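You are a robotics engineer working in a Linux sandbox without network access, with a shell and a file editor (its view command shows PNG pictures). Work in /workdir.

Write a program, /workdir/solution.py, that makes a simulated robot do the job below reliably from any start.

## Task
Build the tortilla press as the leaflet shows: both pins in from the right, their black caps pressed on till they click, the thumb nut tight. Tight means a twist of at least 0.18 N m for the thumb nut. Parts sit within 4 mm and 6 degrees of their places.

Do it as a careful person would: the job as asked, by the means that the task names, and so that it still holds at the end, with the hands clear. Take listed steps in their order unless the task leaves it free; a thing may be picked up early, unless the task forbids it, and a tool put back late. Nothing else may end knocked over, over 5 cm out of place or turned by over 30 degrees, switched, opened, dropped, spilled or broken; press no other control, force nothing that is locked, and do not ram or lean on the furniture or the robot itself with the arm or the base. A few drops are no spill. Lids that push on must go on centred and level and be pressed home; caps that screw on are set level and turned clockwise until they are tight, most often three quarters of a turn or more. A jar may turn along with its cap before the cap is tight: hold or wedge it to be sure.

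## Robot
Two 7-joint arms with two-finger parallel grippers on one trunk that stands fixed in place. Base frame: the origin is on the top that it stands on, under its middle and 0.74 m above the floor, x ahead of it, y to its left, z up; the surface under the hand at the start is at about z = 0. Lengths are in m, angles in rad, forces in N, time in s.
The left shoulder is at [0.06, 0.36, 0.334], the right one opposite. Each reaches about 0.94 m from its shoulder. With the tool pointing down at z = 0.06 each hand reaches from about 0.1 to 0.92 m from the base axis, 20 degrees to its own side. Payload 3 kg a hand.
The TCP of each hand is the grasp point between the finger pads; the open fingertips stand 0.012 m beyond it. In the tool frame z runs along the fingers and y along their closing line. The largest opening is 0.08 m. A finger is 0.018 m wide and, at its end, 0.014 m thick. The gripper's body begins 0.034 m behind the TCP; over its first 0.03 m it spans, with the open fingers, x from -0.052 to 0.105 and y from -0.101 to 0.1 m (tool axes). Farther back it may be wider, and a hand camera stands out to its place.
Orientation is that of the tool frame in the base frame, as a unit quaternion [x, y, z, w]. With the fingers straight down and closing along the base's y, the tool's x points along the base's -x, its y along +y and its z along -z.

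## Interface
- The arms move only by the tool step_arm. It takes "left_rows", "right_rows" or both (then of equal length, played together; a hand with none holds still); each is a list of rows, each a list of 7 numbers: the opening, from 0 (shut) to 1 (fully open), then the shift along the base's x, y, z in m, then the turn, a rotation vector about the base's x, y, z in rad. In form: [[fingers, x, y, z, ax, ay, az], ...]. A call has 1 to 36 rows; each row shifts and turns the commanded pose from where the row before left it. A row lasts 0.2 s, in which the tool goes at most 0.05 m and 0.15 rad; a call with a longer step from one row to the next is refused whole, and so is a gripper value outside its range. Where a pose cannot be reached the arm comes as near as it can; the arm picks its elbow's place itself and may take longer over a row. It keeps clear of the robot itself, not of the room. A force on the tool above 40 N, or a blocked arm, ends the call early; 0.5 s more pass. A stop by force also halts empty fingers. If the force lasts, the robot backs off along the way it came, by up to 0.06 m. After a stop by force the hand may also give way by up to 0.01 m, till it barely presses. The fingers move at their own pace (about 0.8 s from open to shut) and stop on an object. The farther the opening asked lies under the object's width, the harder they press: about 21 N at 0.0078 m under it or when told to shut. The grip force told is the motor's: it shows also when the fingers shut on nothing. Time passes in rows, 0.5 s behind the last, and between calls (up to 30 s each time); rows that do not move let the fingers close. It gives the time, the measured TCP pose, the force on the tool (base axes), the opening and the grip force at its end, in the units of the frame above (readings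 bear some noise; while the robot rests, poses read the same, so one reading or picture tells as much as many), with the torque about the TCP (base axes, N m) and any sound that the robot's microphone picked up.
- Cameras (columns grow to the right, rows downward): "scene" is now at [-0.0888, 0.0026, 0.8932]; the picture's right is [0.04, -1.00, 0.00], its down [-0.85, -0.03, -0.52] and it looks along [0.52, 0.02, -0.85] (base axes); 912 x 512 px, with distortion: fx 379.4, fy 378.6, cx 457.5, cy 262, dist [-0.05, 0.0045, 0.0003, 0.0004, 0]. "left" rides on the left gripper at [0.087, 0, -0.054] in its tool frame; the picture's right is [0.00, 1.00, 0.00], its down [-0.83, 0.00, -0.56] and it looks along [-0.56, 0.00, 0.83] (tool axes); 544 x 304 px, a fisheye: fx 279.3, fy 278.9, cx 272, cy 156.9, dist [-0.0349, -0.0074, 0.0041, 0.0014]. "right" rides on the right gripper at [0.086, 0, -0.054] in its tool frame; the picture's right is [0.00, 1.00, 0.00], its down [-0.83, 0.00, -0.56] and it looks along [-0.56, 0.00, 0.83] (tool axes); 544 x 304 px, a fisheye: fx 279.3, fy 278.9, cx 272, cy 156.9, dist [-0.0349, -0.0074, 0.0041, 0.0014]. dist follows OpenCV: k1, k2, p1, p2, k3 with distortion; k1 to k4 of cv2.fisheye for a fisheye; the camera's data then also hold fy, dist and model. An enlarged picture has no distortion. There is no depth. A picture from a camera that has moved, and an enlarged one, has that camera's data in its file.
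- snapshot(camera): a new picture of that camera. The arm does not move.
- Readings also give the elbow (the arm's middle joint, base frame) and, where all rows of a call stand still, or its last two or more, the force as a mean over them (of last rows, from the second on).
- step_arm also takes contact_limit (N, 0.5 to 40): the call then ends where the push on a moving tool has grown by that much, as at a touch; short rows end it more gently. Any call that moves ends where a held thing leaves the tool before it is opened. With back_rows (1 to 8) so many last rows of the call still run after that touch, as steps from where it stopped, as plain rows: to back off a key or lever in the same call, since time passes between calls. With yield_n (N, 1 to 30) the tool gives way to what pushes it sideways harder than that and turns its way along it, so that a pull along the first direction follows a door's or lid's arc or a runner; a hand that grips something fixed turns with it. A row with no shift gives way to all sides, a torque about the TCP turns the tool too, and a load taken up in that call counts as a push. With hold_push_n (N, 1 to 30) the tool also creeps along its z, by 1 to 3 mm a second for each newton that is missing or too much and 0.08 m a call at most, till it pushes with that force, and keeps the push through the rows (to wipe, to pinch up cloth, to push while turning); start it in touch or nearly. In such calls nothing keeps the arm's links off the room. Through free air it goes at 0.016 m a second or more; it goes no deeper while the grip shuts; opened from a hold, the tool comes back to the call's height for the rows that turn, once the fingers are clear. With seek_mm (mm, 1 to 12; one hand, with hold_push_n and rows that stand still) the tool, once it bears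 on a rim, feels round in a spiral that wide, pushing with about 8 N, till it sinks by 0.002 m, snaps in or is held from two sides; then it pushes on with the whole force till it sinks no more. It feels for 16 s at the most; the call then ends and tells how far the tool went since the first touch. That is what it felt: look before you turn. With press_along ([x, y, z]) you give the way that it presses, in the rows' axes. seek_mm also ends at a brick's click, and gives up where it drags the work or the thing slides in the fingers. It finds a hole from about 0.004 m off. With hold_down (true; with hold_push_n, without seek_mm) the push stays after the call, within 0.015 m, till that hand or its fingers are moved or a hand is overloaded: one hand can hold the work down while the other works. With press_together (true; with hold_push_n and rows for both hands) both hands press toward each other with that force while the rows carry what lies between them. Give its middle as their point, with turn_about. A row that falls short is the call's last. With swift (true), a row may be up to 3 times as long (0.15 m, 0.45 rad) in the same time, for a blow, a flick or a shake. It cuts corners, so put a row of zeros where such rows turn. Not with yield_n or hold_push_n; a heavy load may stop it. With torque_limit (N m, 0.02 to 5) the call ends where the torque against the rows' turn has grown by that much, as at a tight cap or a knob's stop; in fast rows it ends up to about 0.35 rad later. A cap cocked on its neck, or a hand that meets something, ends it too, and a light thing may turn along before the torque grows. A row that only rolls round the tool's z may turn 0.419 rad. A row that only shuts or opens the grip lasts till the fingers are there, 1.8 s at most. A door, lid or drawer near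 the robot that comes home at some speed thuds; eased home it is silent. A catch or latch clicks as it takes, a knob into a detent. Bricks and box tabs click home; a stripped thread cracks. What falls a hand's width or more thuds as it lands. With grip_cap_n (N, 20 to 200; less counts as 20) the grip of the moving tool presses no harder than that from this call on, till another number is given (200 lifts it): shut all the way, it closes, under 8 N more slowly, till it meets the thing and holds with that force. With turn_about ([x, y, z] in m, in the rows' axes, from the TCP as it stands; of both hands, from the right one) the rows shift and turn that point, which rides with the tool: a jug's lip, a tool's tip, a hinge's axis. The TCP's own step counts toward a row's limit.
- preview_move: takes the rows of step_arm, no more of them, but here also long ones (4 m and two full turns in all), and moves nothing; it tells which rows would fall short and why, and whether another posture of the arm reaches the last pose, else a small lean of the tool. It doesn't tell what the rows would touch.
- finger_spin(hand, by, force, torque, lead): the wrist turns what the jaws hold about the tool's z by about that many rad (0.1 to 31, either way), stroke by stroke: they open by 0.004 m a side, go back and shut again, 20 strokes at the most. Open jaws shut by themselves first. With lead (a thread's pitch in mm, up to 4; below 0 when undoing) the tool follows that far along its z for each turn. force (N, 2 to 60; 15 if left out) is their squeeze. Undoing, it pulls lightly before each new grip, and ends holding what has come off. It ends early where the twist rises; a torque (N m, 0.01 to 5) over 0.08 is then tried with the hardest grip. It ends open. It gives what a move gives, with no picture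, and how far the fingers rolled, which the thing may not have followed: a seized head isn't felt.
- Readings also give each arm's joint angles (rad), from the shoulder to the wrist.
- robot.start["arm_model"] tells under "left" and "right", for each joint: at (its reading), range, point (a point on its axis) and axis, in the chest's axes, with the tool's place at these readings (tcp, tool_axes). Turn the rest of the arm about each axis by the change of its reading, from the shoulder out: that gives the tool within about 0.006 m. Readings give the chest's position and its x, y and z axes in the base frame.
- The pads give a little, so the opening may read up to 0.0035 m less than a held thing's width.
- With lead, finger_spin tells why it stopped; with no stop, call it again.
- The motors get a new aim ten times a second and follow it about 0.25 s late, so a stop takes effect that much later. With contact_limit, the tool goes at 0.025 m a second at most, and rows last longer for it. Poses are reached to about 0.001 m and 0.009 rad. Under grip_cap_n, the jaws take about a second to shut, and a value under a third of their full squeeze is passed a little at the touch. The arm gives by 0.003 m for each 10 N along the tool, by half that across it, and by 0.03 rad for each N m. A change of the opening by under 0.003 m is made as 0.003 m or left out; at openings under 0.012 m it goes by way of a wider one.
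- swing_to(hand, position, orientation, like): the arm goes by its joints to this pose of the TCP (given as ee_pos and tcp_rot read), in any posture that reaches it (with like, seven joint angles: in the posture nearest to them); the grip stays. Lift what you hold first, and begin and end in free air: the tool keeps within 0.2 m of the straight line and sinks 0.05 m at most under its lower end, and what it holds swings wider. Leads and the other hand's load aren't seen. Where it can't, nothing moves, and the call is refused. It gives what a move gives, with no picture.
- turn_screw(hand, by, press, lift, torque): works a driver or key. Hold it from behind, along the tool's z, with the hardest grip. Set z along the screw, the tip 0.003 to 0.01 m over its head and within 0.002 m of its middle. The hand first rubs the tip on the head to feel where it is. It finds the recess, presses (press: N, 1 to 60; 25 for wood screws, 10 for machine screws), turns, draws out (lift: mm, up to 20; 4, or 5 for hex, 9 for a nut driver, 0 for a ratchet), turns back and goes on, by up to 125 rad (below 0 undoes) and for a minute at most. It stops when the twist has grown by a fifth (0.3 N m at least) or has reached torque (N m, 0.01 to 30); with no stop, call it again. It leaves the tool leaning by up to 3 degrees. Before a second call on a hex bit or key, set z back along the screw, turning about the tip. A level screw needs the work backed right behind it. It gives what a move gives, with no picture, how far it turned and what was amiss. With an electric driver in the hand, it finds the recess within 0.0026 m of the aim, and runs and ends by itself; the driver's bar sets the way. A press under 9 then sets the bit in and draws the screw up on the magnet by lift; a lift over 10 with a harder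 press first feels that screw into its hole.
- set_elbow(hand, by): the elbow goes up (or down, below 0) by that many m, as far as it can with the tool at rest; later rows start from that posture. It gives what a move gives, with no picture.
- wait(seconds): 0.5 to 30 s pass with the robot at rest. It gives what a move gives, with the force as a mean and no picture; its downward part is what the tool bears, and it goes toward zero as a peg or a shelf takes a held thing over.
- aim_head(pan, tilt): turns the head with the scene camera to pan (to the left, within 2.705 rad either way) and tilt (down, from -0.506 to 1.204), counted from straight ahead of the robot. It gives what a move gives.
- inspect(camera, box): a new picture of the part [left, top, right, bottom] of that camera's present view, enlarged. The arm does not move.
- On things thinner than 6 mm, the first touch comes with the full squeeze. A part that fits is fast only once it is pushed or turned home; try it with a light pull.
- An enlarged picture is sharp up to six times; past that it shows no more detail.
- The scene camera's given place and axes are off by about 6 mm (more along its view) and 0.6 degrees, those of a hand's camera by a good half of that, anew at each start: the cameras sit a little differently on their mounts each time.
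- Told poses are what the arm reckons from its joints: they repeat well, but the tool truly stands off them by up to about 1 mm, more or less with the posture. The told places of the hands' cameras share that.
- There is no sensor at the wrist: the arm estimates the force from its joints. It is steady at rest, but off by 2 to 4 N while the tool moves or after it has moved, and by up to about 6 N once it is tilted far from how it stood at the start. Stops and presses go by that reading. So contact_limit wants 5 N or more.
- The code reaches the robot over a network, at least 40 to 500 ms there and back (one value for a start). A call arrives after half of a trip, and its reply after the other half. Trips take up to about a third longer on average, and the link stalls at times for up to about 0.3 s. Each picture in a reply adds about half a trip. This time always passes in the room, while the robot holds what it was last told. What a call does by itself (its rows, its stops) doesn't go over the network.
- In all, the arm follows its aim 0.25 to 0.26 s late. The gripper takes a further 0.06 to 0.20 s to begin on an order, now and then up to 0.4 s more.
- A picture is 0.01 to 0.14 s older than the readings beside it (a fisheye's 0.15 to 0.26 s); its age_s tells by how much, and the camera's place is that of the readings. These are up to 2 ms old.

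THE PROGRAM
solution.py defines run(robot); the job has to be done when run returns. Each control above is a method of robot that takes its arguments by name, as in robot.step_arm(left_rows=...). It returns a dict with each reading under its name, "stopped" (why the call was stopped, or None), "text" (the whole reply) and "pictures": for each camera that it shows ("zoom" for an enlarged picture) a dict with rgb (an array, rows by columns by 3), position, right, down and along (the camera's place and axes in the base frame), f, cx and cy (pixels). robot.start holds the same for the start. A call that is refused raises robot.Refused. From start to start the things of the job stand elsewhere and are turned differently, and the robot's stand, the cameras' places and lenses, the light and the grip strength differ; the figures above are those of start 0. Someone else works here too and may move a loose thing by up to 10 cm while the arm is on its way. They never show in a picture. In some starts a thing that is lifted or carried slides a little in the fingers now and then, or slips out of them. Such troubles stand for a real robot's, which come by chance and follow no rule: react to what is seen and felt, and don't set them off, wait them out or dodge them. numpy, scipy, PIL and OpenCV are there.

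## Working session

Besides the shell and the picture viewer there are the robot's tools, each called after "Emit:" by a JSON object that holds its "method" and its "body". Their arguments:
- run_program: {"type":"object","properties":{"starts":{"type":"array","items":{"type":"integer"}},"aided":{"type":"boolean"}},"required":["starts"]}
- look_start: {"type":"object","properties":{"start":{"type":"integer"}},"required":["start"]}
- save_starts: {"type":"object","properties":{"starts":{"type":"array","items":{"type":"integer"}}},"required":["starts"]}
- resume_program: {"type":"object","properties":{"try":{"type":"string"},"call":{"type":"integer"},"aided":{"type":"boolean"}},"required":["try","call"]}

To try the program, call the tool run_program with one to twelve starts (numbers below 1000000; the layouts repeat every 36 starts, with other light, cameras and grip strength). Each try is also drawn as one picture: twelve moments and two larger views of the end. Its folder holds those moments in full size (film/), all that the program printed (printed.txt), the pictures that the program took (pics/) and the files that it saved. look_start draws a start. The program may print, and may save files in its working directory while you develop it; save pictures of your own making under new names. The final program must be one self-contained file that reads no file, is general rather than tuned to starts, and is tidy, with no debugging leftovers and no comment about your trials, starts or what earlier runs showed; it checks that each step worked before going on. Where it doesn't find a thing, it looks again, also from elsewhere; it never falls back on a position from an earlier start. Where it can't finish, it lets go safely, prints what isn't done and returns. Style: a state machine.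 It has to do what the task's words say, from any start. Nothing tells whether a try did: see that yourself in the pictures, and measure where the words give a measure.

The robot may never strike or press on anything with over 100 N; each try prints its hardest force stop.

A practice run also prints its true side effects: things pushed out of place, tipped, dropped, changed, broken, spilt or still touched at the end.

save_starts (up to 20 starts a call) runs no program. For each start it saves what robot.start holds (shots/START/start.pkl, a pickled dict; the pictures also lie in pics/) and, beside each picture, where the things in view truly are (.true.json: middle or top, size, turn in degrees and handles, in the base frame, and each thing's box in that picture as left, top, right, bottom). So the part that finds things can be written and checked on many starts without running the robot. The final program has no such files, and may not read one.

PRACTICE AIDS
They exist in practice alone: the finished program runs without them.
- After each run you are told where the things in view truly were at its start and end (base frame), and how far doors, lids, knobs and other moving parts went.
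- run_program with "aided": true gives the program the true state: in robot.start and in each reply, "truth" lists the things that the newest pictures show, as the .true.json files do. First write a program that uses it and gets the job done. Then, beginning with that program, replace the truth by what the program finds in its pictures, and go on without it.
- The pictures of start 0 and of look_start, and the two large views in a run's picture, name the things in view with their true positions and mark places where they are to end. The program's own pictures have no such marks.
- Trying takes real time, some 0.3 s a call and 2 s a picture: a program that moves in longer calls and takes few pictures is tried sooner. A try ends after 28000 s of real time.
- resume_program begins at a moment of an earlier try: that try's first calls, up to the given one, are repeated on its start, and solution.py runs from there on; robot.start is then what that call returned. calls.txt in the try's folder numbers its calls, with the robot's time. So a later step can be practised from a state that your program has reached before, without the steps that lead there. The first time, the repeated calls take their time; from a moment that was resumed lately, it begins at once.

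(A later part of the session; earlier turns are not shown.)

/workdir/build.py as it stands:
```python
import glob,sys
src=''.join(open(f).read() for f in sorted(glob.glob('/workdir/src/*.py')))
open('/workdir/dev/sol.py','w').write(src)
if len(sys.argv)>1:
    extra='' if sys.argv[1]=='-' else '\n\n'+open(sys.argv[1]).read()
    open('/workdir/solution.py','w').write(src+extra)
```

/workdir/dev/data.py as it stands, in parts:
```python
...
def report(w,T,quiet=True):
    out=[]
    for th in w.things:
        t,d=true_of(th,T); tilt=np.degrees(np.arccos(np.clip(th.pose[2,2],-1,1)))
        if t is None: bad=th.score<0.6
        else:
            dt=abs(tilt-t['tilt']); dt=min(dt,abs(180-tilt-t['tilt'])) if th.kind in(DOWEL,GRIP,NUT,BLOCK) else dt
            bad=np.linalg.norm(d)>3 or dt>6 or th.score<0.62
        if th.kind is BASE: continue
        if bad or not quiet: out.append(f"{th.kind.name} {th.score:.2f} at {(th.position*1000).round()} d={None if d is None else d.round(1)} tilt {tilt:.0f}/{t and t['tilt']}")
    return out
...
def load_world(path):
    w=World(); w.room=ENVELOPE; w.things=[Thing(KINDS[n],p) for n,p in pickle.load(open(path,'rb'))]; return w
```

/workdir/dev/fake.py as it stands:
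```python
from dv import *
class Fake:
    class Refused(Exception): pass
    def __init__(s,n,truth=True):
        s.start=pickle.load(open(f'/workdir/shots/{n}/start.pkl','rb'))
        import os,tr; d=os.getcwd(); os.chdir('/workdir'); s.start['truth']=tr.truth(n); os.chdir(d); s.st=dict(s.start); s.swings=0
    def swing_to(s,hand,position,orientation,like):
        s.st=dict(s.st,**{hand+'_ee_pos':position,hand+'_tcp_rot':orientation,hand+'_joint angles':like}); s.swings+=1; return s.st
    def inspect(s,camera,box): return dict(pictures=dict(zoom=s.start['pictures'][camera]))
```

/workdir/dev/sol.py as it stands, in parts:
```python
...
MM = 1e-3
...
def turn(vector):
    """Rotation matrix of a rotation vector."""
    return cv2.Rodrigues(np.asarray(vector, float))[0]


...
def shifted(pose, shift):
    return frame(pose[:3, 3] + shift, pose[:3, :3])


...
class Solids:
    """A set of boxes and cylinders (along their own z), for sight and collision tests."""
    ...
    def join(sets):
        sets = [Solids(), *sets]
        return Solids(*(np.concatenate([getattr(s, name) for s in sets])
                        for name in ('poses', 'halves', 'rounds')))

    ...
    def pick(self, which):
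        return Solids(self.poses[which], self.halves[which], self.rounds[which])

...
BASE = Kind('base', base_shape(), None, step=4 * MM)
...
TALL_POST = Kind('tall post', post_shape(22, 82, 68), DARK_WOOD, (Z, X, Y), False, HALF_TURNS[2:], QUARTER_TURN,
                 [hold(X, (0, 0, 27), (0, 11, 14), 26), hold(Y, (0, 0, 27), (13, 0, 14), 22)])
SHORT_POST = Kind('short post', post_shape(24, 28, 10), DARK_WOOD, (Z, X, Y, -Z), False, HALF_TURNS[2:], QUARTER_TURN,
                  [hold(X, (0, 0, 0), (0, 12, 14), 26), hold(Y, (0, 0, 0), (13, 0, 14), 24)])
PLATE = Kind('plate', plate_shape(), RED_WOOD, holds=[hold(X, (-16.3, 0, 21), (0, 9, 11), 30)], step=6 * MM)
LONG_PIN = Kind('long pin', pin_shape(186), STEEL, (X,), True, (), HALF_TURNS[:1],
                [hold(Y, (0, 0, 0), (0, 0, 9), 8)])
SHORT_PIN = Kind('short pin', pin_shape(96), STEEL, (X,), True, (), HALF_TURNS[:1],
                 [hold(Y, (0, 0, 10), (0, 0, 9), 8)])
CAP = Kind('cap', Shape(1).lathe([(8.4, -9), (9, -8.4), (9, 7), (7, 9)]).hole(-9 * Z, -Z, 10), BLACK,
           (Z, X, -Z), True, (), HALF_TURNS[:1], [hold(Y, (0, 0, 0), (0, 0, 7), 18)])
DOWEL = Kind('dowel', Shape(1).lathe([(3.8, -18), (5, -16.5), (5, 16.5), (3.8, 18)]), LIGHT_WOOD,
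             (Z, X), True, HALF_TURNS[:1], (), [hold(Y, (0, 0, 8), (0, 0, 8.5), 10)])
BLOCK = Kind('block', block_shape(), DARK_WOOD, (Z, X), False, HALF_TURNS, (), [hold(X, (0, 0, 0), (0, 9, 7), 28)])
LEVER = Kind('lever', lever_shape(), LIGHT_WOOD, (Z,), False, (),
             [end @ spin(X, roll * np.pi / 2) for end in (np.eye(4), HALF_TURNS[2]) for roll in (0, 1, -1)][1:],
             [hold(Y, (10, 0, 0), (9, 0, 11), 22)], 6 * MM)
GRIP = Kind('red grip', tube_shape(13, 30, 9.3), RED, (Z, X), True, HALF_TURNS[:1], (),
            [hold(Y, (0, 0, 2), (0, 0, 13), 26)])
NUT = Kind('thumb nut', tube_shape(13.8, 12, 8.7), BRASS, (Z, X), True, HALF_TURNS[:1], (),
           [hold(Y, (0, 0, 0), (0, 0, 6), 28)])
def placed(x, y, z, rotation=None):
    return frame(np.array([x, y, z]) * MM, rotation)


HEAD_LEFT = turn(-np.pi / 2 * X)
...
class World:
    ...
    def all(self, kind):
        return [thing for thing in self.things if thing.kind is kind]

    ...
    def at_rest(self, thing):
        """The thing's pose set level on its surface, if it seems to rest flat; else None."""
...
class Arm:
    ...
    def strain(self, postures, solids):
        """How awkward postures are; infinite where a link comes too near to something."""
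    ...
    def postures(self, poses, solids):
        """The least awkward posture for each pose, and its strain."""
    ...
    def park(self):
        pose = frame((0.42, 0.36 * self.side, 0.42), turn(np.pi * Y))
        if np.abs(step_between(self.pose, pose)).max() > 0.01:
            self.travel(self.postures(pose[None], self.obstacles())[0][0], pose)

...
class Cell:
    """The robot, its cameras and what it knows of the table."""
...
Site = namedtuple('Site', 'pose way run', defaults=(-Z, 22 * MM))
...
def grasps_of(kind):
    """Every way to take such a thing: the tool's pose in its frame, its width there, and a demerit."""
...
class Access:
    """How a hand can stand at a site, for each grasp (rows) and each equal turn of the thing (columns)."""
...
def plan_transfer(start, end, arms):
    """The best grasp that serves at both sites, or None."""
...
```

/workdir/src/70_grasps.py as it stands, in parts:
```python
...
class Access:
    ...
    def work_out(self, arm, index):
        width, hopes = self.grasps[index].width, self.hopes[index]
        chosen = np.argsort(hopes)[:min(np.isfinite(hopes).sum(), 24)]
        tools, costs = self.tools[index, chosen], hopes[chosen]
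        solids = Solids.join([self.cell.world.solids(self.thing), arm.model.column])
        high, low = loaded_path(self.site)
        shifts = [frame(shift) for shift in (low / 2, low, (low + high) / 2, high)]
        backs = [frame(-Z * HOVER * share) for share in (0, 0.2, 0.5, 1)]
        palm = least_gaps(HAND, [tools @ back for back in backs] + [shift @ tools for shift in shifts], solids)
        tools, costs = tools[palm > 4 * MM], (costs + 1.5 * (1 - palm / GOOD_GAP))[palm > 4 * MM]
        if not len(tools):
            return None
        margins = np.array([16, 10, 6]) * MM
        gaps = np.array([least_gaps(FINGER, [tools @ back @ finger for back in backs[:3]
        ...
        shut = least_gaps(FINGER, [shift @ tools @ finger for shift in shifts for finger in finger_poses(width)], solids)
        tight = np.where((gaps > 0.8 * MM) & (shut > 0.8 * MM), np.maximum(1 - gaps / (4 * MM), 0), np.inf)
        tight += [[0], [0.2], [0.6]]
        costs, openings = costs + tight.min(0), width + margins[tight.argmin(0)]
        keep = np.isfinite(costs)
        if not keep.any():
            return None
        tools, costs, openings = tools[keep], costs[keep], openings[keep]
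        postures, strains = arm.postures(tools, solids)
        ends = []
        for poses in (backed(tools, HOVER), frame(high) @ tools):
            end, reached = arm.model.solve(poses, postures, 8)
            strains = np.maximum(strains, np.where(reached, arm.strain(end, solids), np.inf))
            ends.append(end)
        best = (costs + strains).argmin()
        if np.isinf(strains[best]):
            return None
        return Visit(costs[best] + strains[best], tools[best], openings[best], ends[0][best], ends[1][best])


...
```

View /workdir/v/leaf0.png

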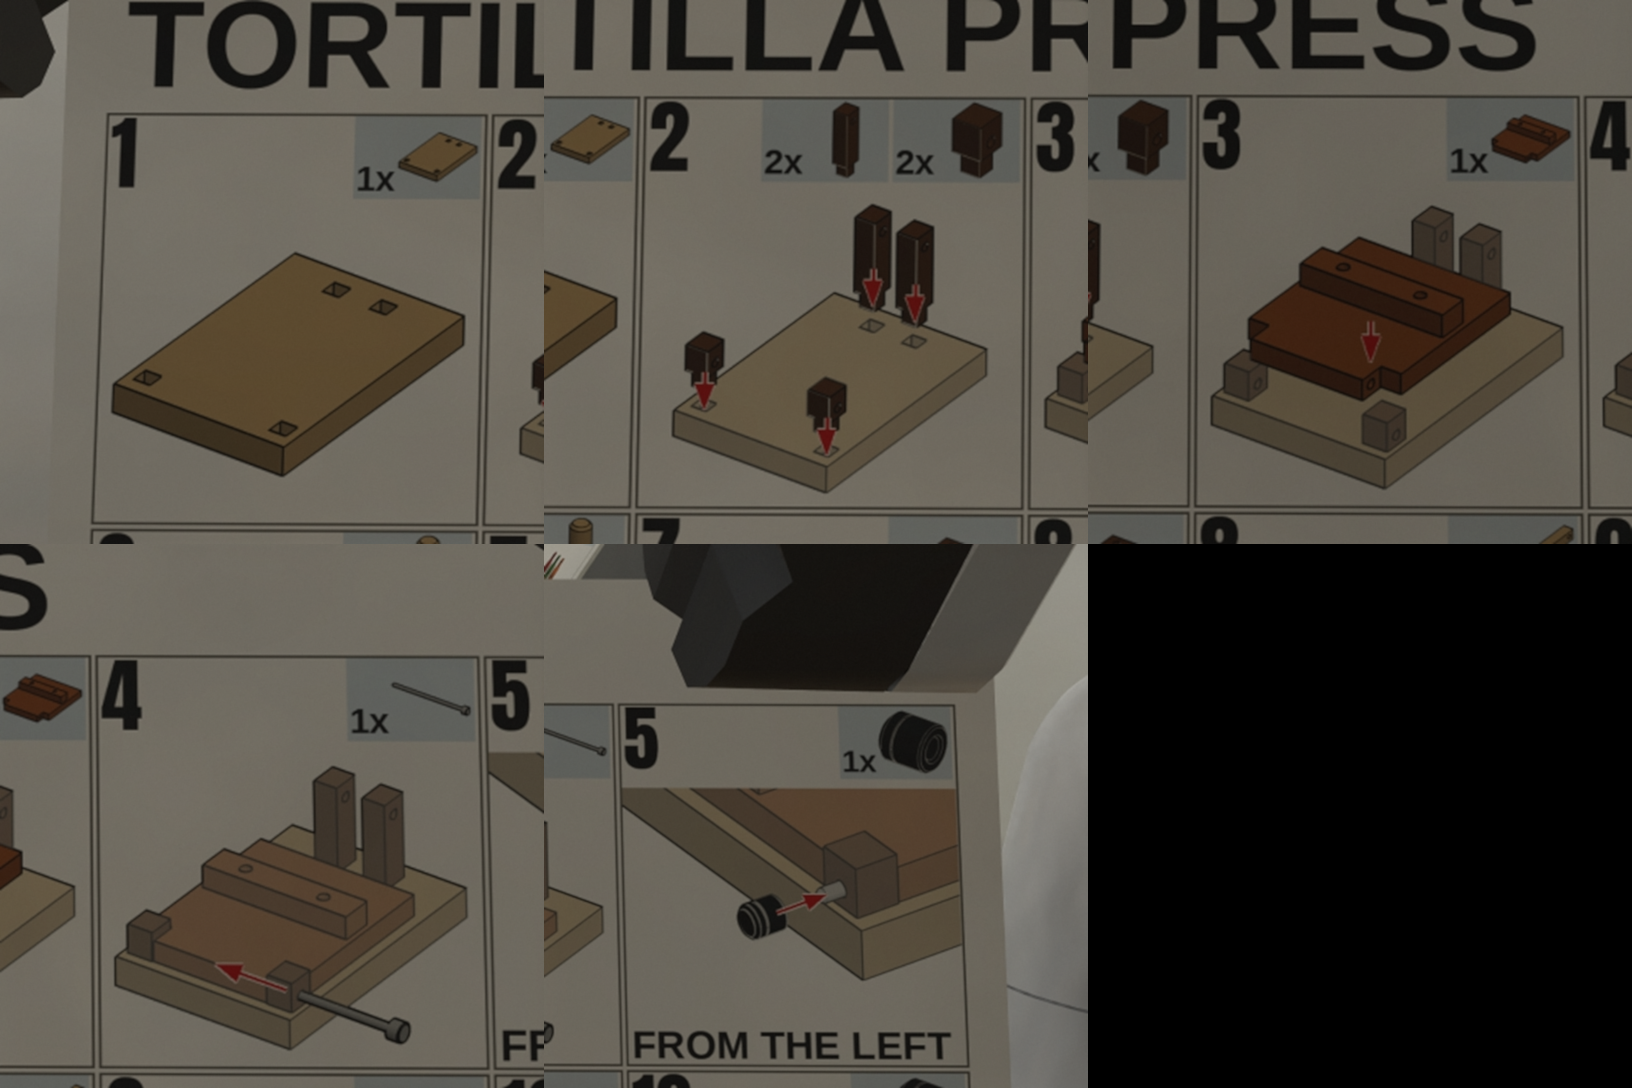

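View /workdir/v/leaf1.png

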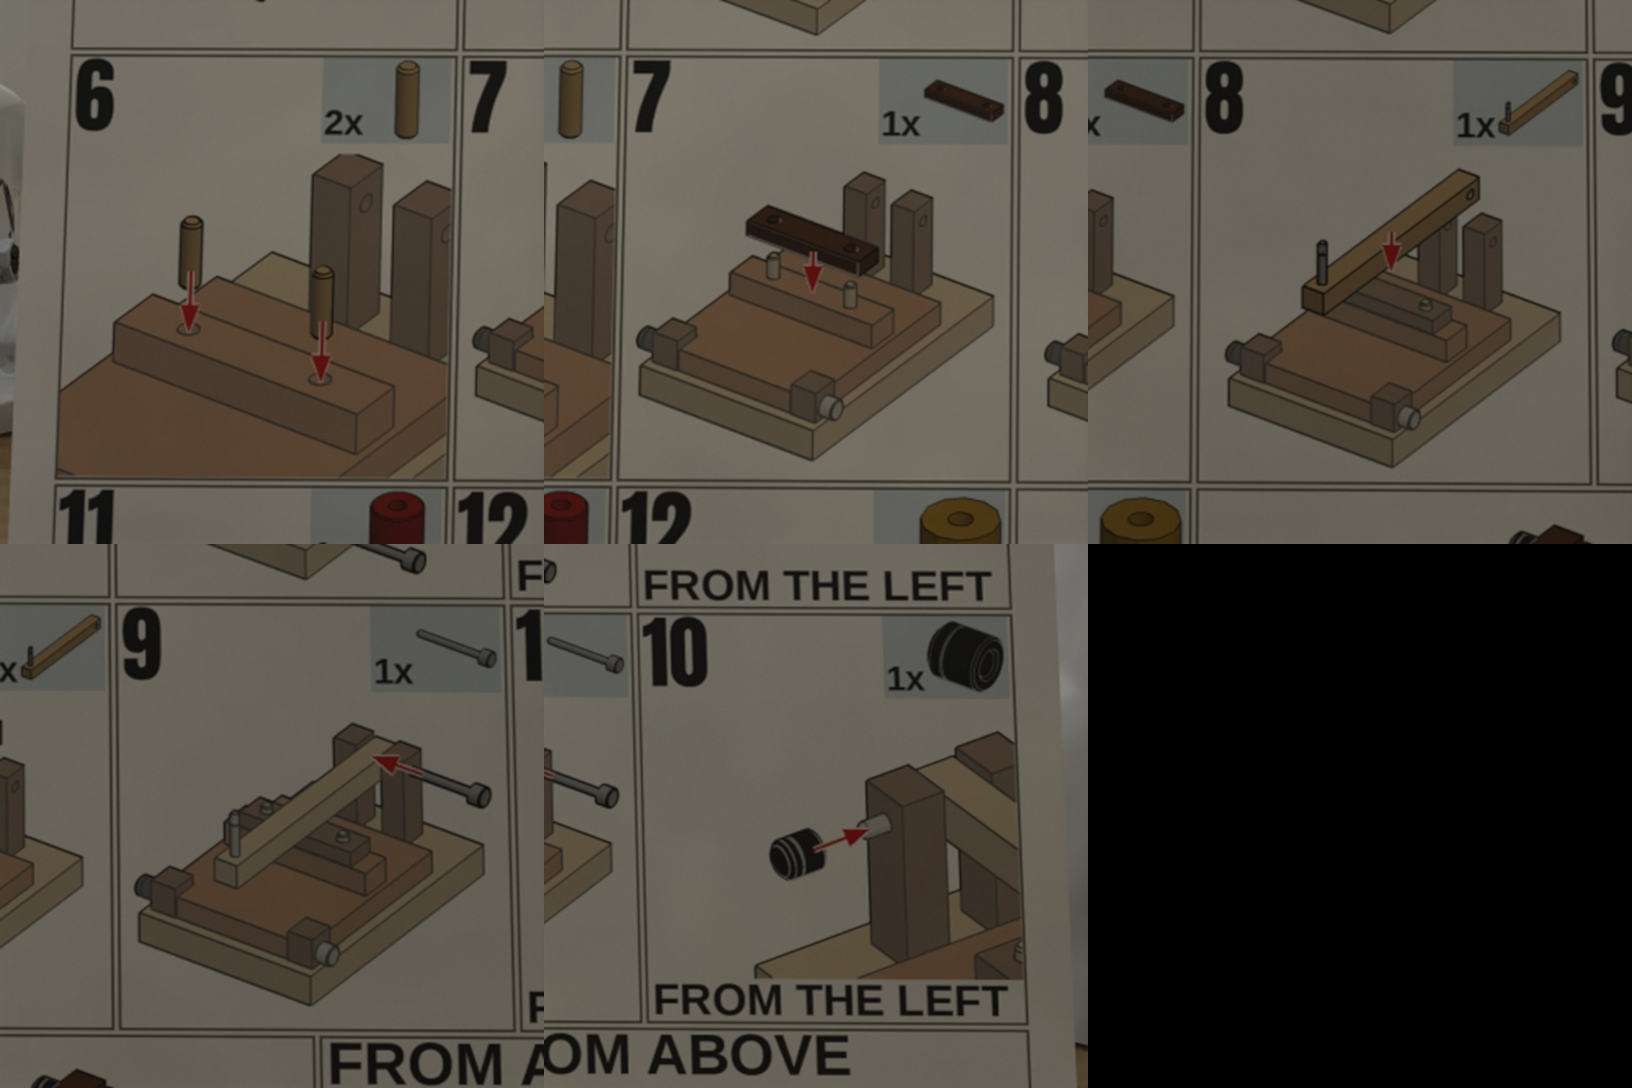

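View /workdir/v/leaf2.png

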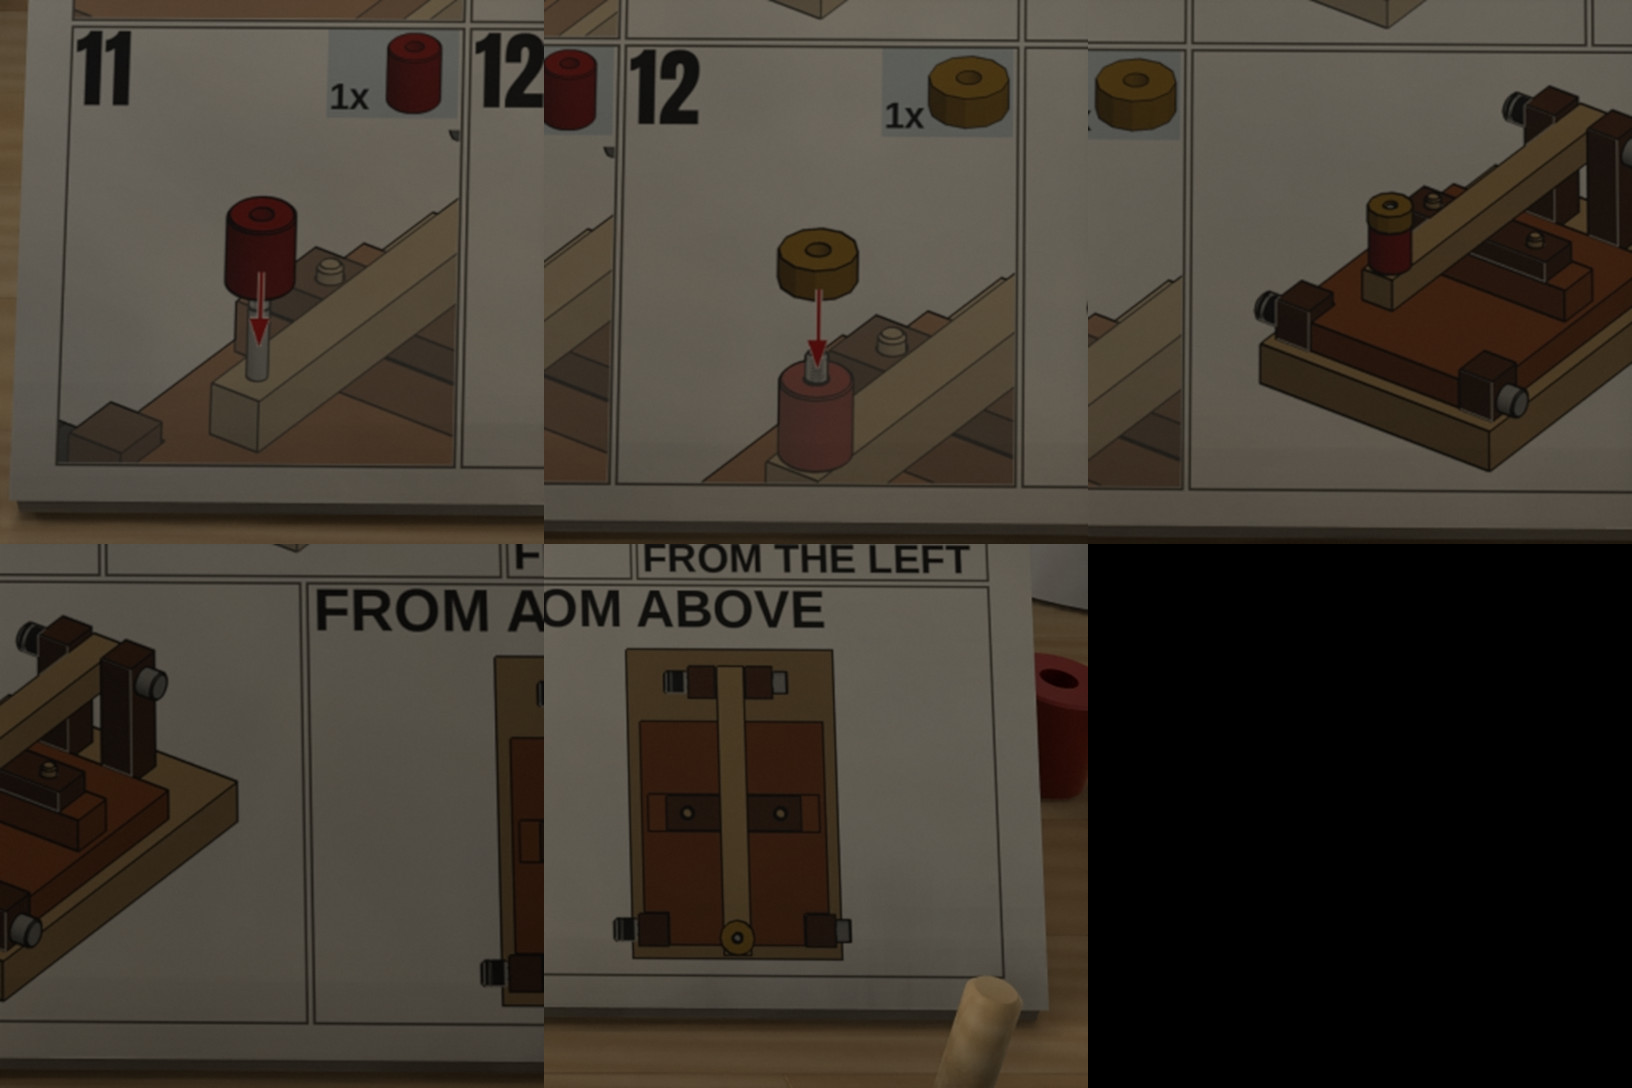

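```bash
cd /workdir; export OMP_NUM_THREADS=1; python3 build.py; cat > dev/t15.py <<'EOF'
from data import *
STEPS=[(TALL_POST,BASE,placed(-98,23.5,73),-Z,18),(TALL_POST,BASE,placed(-98,-23.5,73),-Z,18),
(SHORT_POST,BASE,placed(102.3,68,46),-Z,18),(SHORT_POST,BASE,placed(102.3,-68,46),-Z,18),
(PLATE,BASE,placed(24.3,0,42),-Z,28),(LONG_PIN,BASE,placed(102.3,-1+95,42,HEAD_LEFT),-Y,174-95),
(CAP,BASE,placed(102.3,-89,42,turn(np.pi/2*X)),Y,14),(DOWEL,PLATE,placed(-16.3,38,32),-Z,18),(DOWEL,PLATE,placed(-16.3,-38,32),-Z,18),
(BLOCK,PLATE,placed(-16.3,0,39),-Z,18),(LEVER,BASE,placed(6.1,0,99),-Z,26),(SHORT_PIN,BASE,placed(-98,-1.5+39,99.5,HEAD_LEFT),-Y,84-39),
(CAP,BASE,placed(-98,-43.5,99.5,turn(np.pi/2*X)),Y,14),(GRIP,LEVER,placed(102.7,0,26),-Z,41),(NUT,LEVER,placed(102.7,0,47),-Z,11)]
if __name__=='__main__':
  for k in (TALL_POST,SHORT_POST,PLATE,LONG_PIN,SHORT_PIN,CAP,DOWEL,BLOCK,LEVER,GRIP,NUT):
    t=time.time(); print(k.name,len(grasps_of(k)),round(time.time()-t,2),end='; ')
  print()
  for s in map(int,sys.argv[1:]):
    cell=Cell(Fake(s)); cell.world=w=load_world(f'worlds/{s}.pkl')
    for a in cell.arms: a.park()
    done=[]
    print('start',s)
    for kind,anchor,pose,way,run in STEPS:
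        A=w.all(anchor)[0]; site=Site(A.pose@pose,A.pose[:3,:3]@way,(run+4)*MM)
        c=[t for t in w.all(kind) if t not in done]
        if not c: print(kind.name,'missing'); continue
        th=min(c,key=lambda t:np.linalg.norm(t.position-site.pose[:3,3]))
        r=w.at_rest(th)
        if r is not None: th.pose=r
        t=time.time(); g=grasps_of(kind)
        p=plan_transfer(Access(cell,th,Site(th.pose),g),Access(cell,th,site,g),cell.arms)
        tilt=lambda v:int(np.degrees(np.arccos(-v.tool[2,2])))
        print(f' {kind.name:11}',(th.position*1000).round(),'flat' if r is not None else 'lean',int(np.degrees(np.arccos(th.pose[2,2]))),f'{time.time()-t:.1f}s',p and f'{p.arm.name} cost {p.cost:.1f} g {p.grasp.cost:.1f} pick {p.pick.cost:.1f} tilt {tilt(p.pick)} place {p.place.cost:.1f} tilt {tilt(p.place)} open {(p.pick.opening-p.grasp.width)*1000:.0f} {(p.place.opening-p.grasp.width)*1000:.0f}')
        th.pose=site.pose
        if kind is LONG_PIN: th.pose=shifted(th.pose,-Y*0.095)
        if kind is SHORT_PIN: th.pose=shifted(th.pose,-Y*0.039)
        done.append(th)
EOF
cd dev; python3 t15.py 0 1 3
```

```text
tall post 310 0.29; short post 432 0.33; plate 88 0.46; long pin 78 0.14; short pin 102 0.15; cap 144 0.17; dowel 170 0.17; block 124 0.13; lever 117 0.29; red grip 176 0.12; thumb nut 143 0.12; 
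start 0
 tall post   [ 619. -137.   68.] lean 0 4.3s None
 tall post   [ 620. -197.   65.] flat 0 4.5s None
 short post  [671. -37.  13.] flat 89 0.1s None
 short post  [ 771. -340.   13.] flat 90 0.6s None
 plate       [ 497. -277.   16.] flat 0 1.5s None
 long pin    [670. 288.  22.] lean 90 2.1s None
 cap         [ 715. -198.   12.] lean 2 1.3s None
 dowel       [355. 252.   5.] flat 90 0.1s None
 dowel       [355. 360.   5.] flat 89 0.2s None
 block       [473. 205.  13.] flat 0 1.9s None
 lever       [550. 290.  17.] flat 0 0.9s None
 short pin   [614. 256.  23.] lean 89 2.7s None
 cap         [ 684. -252.   15.] flat 0 2.5s None/workdir/dev/t15.py:27: RuntimeWarning: invalid value encountered in arccos
  print(f' {kind.name:11}',(th.position*1000).round(),'flat' if r is not None else 'lean',int(np.degrees(np.arccos(th.pose[2,2]))),f'{time.time()-t:.1f}s',p and f'{p.arm.name} cost {p.cost:.1f} g {p.grasp.cost:.1f} pick {p.pick.cost:.1f} tilt {tilt(p.pick)} place {p.place.cost:.1f} tilt {tilt(p.place)} open {(p.pick.opening-p.grasp.width)*1000:.0f} {(p.place.opening-p.grasp.width)*1000:.0f}')
Traceback (most recent call last):
  File "/workdir/dev/t15.py", line 27, in <module>
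    print(f' {kind.name:11}',(th.position*1000).round(),'flat' if r is not None else 'lean',int(np.degrees(np.arccos(th.pose[2,2]))),f'{time.time()-t:.1f}s',p and f'{p.arm.name} cost {p.cost:.1f} g {p.grasp.cost:.1f} pick {p.pick.cost:.1f} tilt {tilt(p.pick)} place {p.place.cost:.1f} tilt {tilt(p.place)} open {(p.pick.opening-p.grasp.width)*1000:.0f} {(p.place.opening-p.grasp.width)*1000:.0f}')
                                                                                            ~~~^^^^^^^^^^^^^^^^^^^^^^^^^^^^^^^^^^^^^
ValueError: cannot convert float NaN to integer
```

```bash
cd /workdir; export OMP_NUM_THREADS=1; python3 - <<'EOF'
import re
p='src/70_grasps.py'; s=open(p).read()
s=s.replace("""        solids = Solids.join([self.cell.world.solids(self.thing), arm.model.column])
""","""        room = self.cell.world.solids(self.thing)
        solids = Solids.join([room, arm.model.column])
""").replace("arm.postures(tools, solids)","arm.postures(tools, room)").replace("arm.strain(end, solids)","arm.strain(end, room)")
open(p,'w').write(s)
p='dev/t15.py'; s=open(p).read()
s=s.replace("np.arccos(th.pose[2,2])","np.arccos(np.clip(th.pose[2,2],-1,1))").replace("np.arccos(-v.tool[2,2])","np.arccos(np.clip(-v.tool[2,2],-1,1))")
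open(p,'w').write(s)
EOF
python3 build.py; cd dev; python3 t15.py 0 1 3
```

```text
tall post 310 0.41; short post 432 0.39; plate 88 0.41; long pin 78 0.14; short pin 102 0.16; cap 144 0.17; dowel 170 0.19; block 124 0.13; lever 117 0.31; red grip 176 0.12; thumb nut 143 0.13; 
start 0
 tall post   [ 619. -137.   68.] lean 0 0.0s right cost 0.3 g 0.0 pick 0.2 tilt 0 place 0.2 tilt 0 open 16 16
 tall post   [ 620. -197.   65.] flat 0 0.1s right cost 0.4 g 0.0 pick 0.2 tilt 0 place 0.2 tilt 0 open 16 16
 short post  [671. -37.  13.] flat 89 0.1s None
 short post  [ 771. -340.   13.] flat 90 0.7s None
 plate       [ 497. -277.   16.] flat 0 1.8s None
 long pin    [670. 288.  22.] lean 90 0.8s left cost 1.2 g 0.2 pick 0.5 tilt 11 place 0.5 tilt 10 open 16 16
 cap         [ 715. -198.   12.] lean 2 1.0s None
 dowel       [355. 252.   5.] flat 90 0.1s None
 dowel       [355. 360.   5.] flat 89 0.1s None
 block       [473. 205.  13.] flat 0 0.4s left cost 2.3 g 0.2 pick 1.1 tilt 0 place 1.0 tilt 0 open 10 16
 lever       [550. 290.  17.] flat 0 0.3s left cost 0.8 g 0.2 pick 0.2 tilt 0 place 0.4 tilt 0 open 16 10
 short pin   [614. 256.  23.] lean 89 0.2s left cost 0.5 g 0.1 pick 0.2 tilt 0 place 0.2 tilt 0 open 16 16
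 cap         [ 684. -252.   15.] flat 0 2.2s right cost 2.9 g 0.9 pick 0.4 tilt 10 place 1.6 tilt 79 open 16 16
 red grip    [245. 263.  15.] flat 0 3.8s right cost 2.5 g 0.1 pick 1.9 tilt 29 place 0.5 tilt 29 open 16 16
 thumb nut   [379. 411.  12.] flat 0 2.2s left cost 2.0 g 0.5 pick 1.1 tilt 30 place 0.4 tilt 29 open 16 16
start 1
 tall post   [ 566. -154.   67.] lean 0 0.0s right cost 0.3 g 0.0 pick 0.1 tilt 0 place 0.2 tilt 0 open 16 16
 tall post   [ 568. -214.   68.] lean 0 0.1s right cost 0.4 g 0.0 pick 0.2 tilt 0 place 0.2 tilt 0 open 16 16
 short post  [ 496. -139.   38.] flat 0 0.0s right cost 0.4 g 0.0 pick 0.1 tilt 0 place 0.2 tilt 0 open 16 16
 short post  [ 650. -352.   38.] flat 0 0.0s right cost 0.4 g 0.0 pick 0.2 tilt 0 place 0.2 tilt 0 open 16 16
 plate       [ 424. -311.   16.] flat 0 2.5s None
 long pin    [622. 288.  23.] lean 90 1.0s left cost 1.0 g 0.2 pick 0.4 tilt 11 place 0.5 tilt 9 open 16 16
 cap         [ 677. -237.    9.] flat 89 0.5s right cost 1.8 g 0.5 pick 0.5 tilt 5 place 0.7 tilt 0 open 16 16
 dowel       [330. 188.  24.] flat 0 6.7s right cost 1.7 g 1.2 pick 0.3 tilt 9 place 0.2 tilt 9 open 16 16
 dowel       [374. 335.  24.] flat 0 4.9s right cost 1.4 g 0.3 pick 0.3 tilt 0 place 0.8 tilt 0 open 16 16
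 block       [398. 141.  12.] lean 21 0.7s None
 lever       [502. 290.  17.] flat 0 0.3s left cost 1.0 g 0.1 pick 0.2 tilt 0 place 0.6 tilt 0 open 16 10
 short pin   [567. 256.  22.] lean 91 0.2s left cost 0.7 g 0.1 pick 0.4 tilt 4 place 0.2 tilt 0 open 16 16
 cap         [ 632. -305.   15.] flat 0 2.7s right cost 2.9 g 0.9 pick 0.4 tilt 9 place 1.6 tilt 80 open 16 16
 red grip    [205. 275.  15.] flat 0 9.4s right cost 3.4 g 0.1 pick 2.8 tilt 29 place 0.4 tilt 30 open 16 16
 thumb nut   [342. 400.  12.] flat 0 3.4s left cost 2.6 g 1.4 pick 1.0 tilt 10 place 0.2 tilt 9 open 16 16
start 3
 tall post   [ 570. -140.   68.] lean 0 0.0s right cost 0.3 g 0.0 pick 0.1 tilt 0 place 0.2 tilt 0 open 16 16
 tall post   [ 569. -201.   65.] flat 0 0.1s right cost 0.3 g 0.0 pick 0.2 tilt 0 place 0.2 tilt 0 open 16 16
 short post  [ 568. -261.   38.] flat 0 0.1s right cost 0.5 g 0.0 pick 0.3 tilt 0 place 0.2 tilt 0 open 16 16
 short post  [ 645. -337.   19.] flat 89 1.0s None
 plate       [ 426. -261.   16.] flat 0 1.7s None
 long pin    [619. 288.  22.] lean 89 0.9s left cost 1.2 g 0.2 pick 0.5 tilt 11 place 0.5 tilt 10 open 16 16
 cap         [630. -82.   9.] flat 89 0.5s right cost 2.8 g 0.5 pick 1.6 tilt 2 place 0.7 tilt 0 open 16 16
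 dowel       [427. 156.  24.] flat 0 3.8s left cost 1.2 g 0.3 pick 0.2 tilt 0 place 0.8 tilt 0 open 16 16
 dowel       [334. 241.  24.] flat 0 6.7s right cost 1.7 g 1.2 pick 0.3 tilt 9 place 0.2 tilt 9 open 16 16
 block       [434. 254.  13.] flat 0 0.4s right cost 1.8 g 0.2 pick 0.6 tilt 0 place 1.0 tilt 0 open 16 16
 lever       [499. 290.  17.] flat 0 0.3s left cost 1.0 g 0.1 pick 0.2 tilt 0 place 0.6 tilt 0 open 16 10
 short pin   [564. 256.  22.] lean 90 0.3s left cost 0.6 g 0.1 pick 0.3 tilt 2 place 0.2 tilt 0 open 16 16
 cap         [ 640. -234.   15.] flat 0 1.8s right cost 3.1 g 0.9 pick 0.9 tilt 20 place 1.3 tilt 69 open 16 16
 red grip    [305. 334.  13.] flat 89 1.9s right cost 3.5 g 0.2 pick 2.0 tilt 20 place 1.3 tilt 69 open 6 16
 thumb nut   [319. 378.  11.] lean 21 2.4s right cost 3.2 g 1.0 pick 1.8 tilt 10 place 0.4 tilt 30 open 16 16
```

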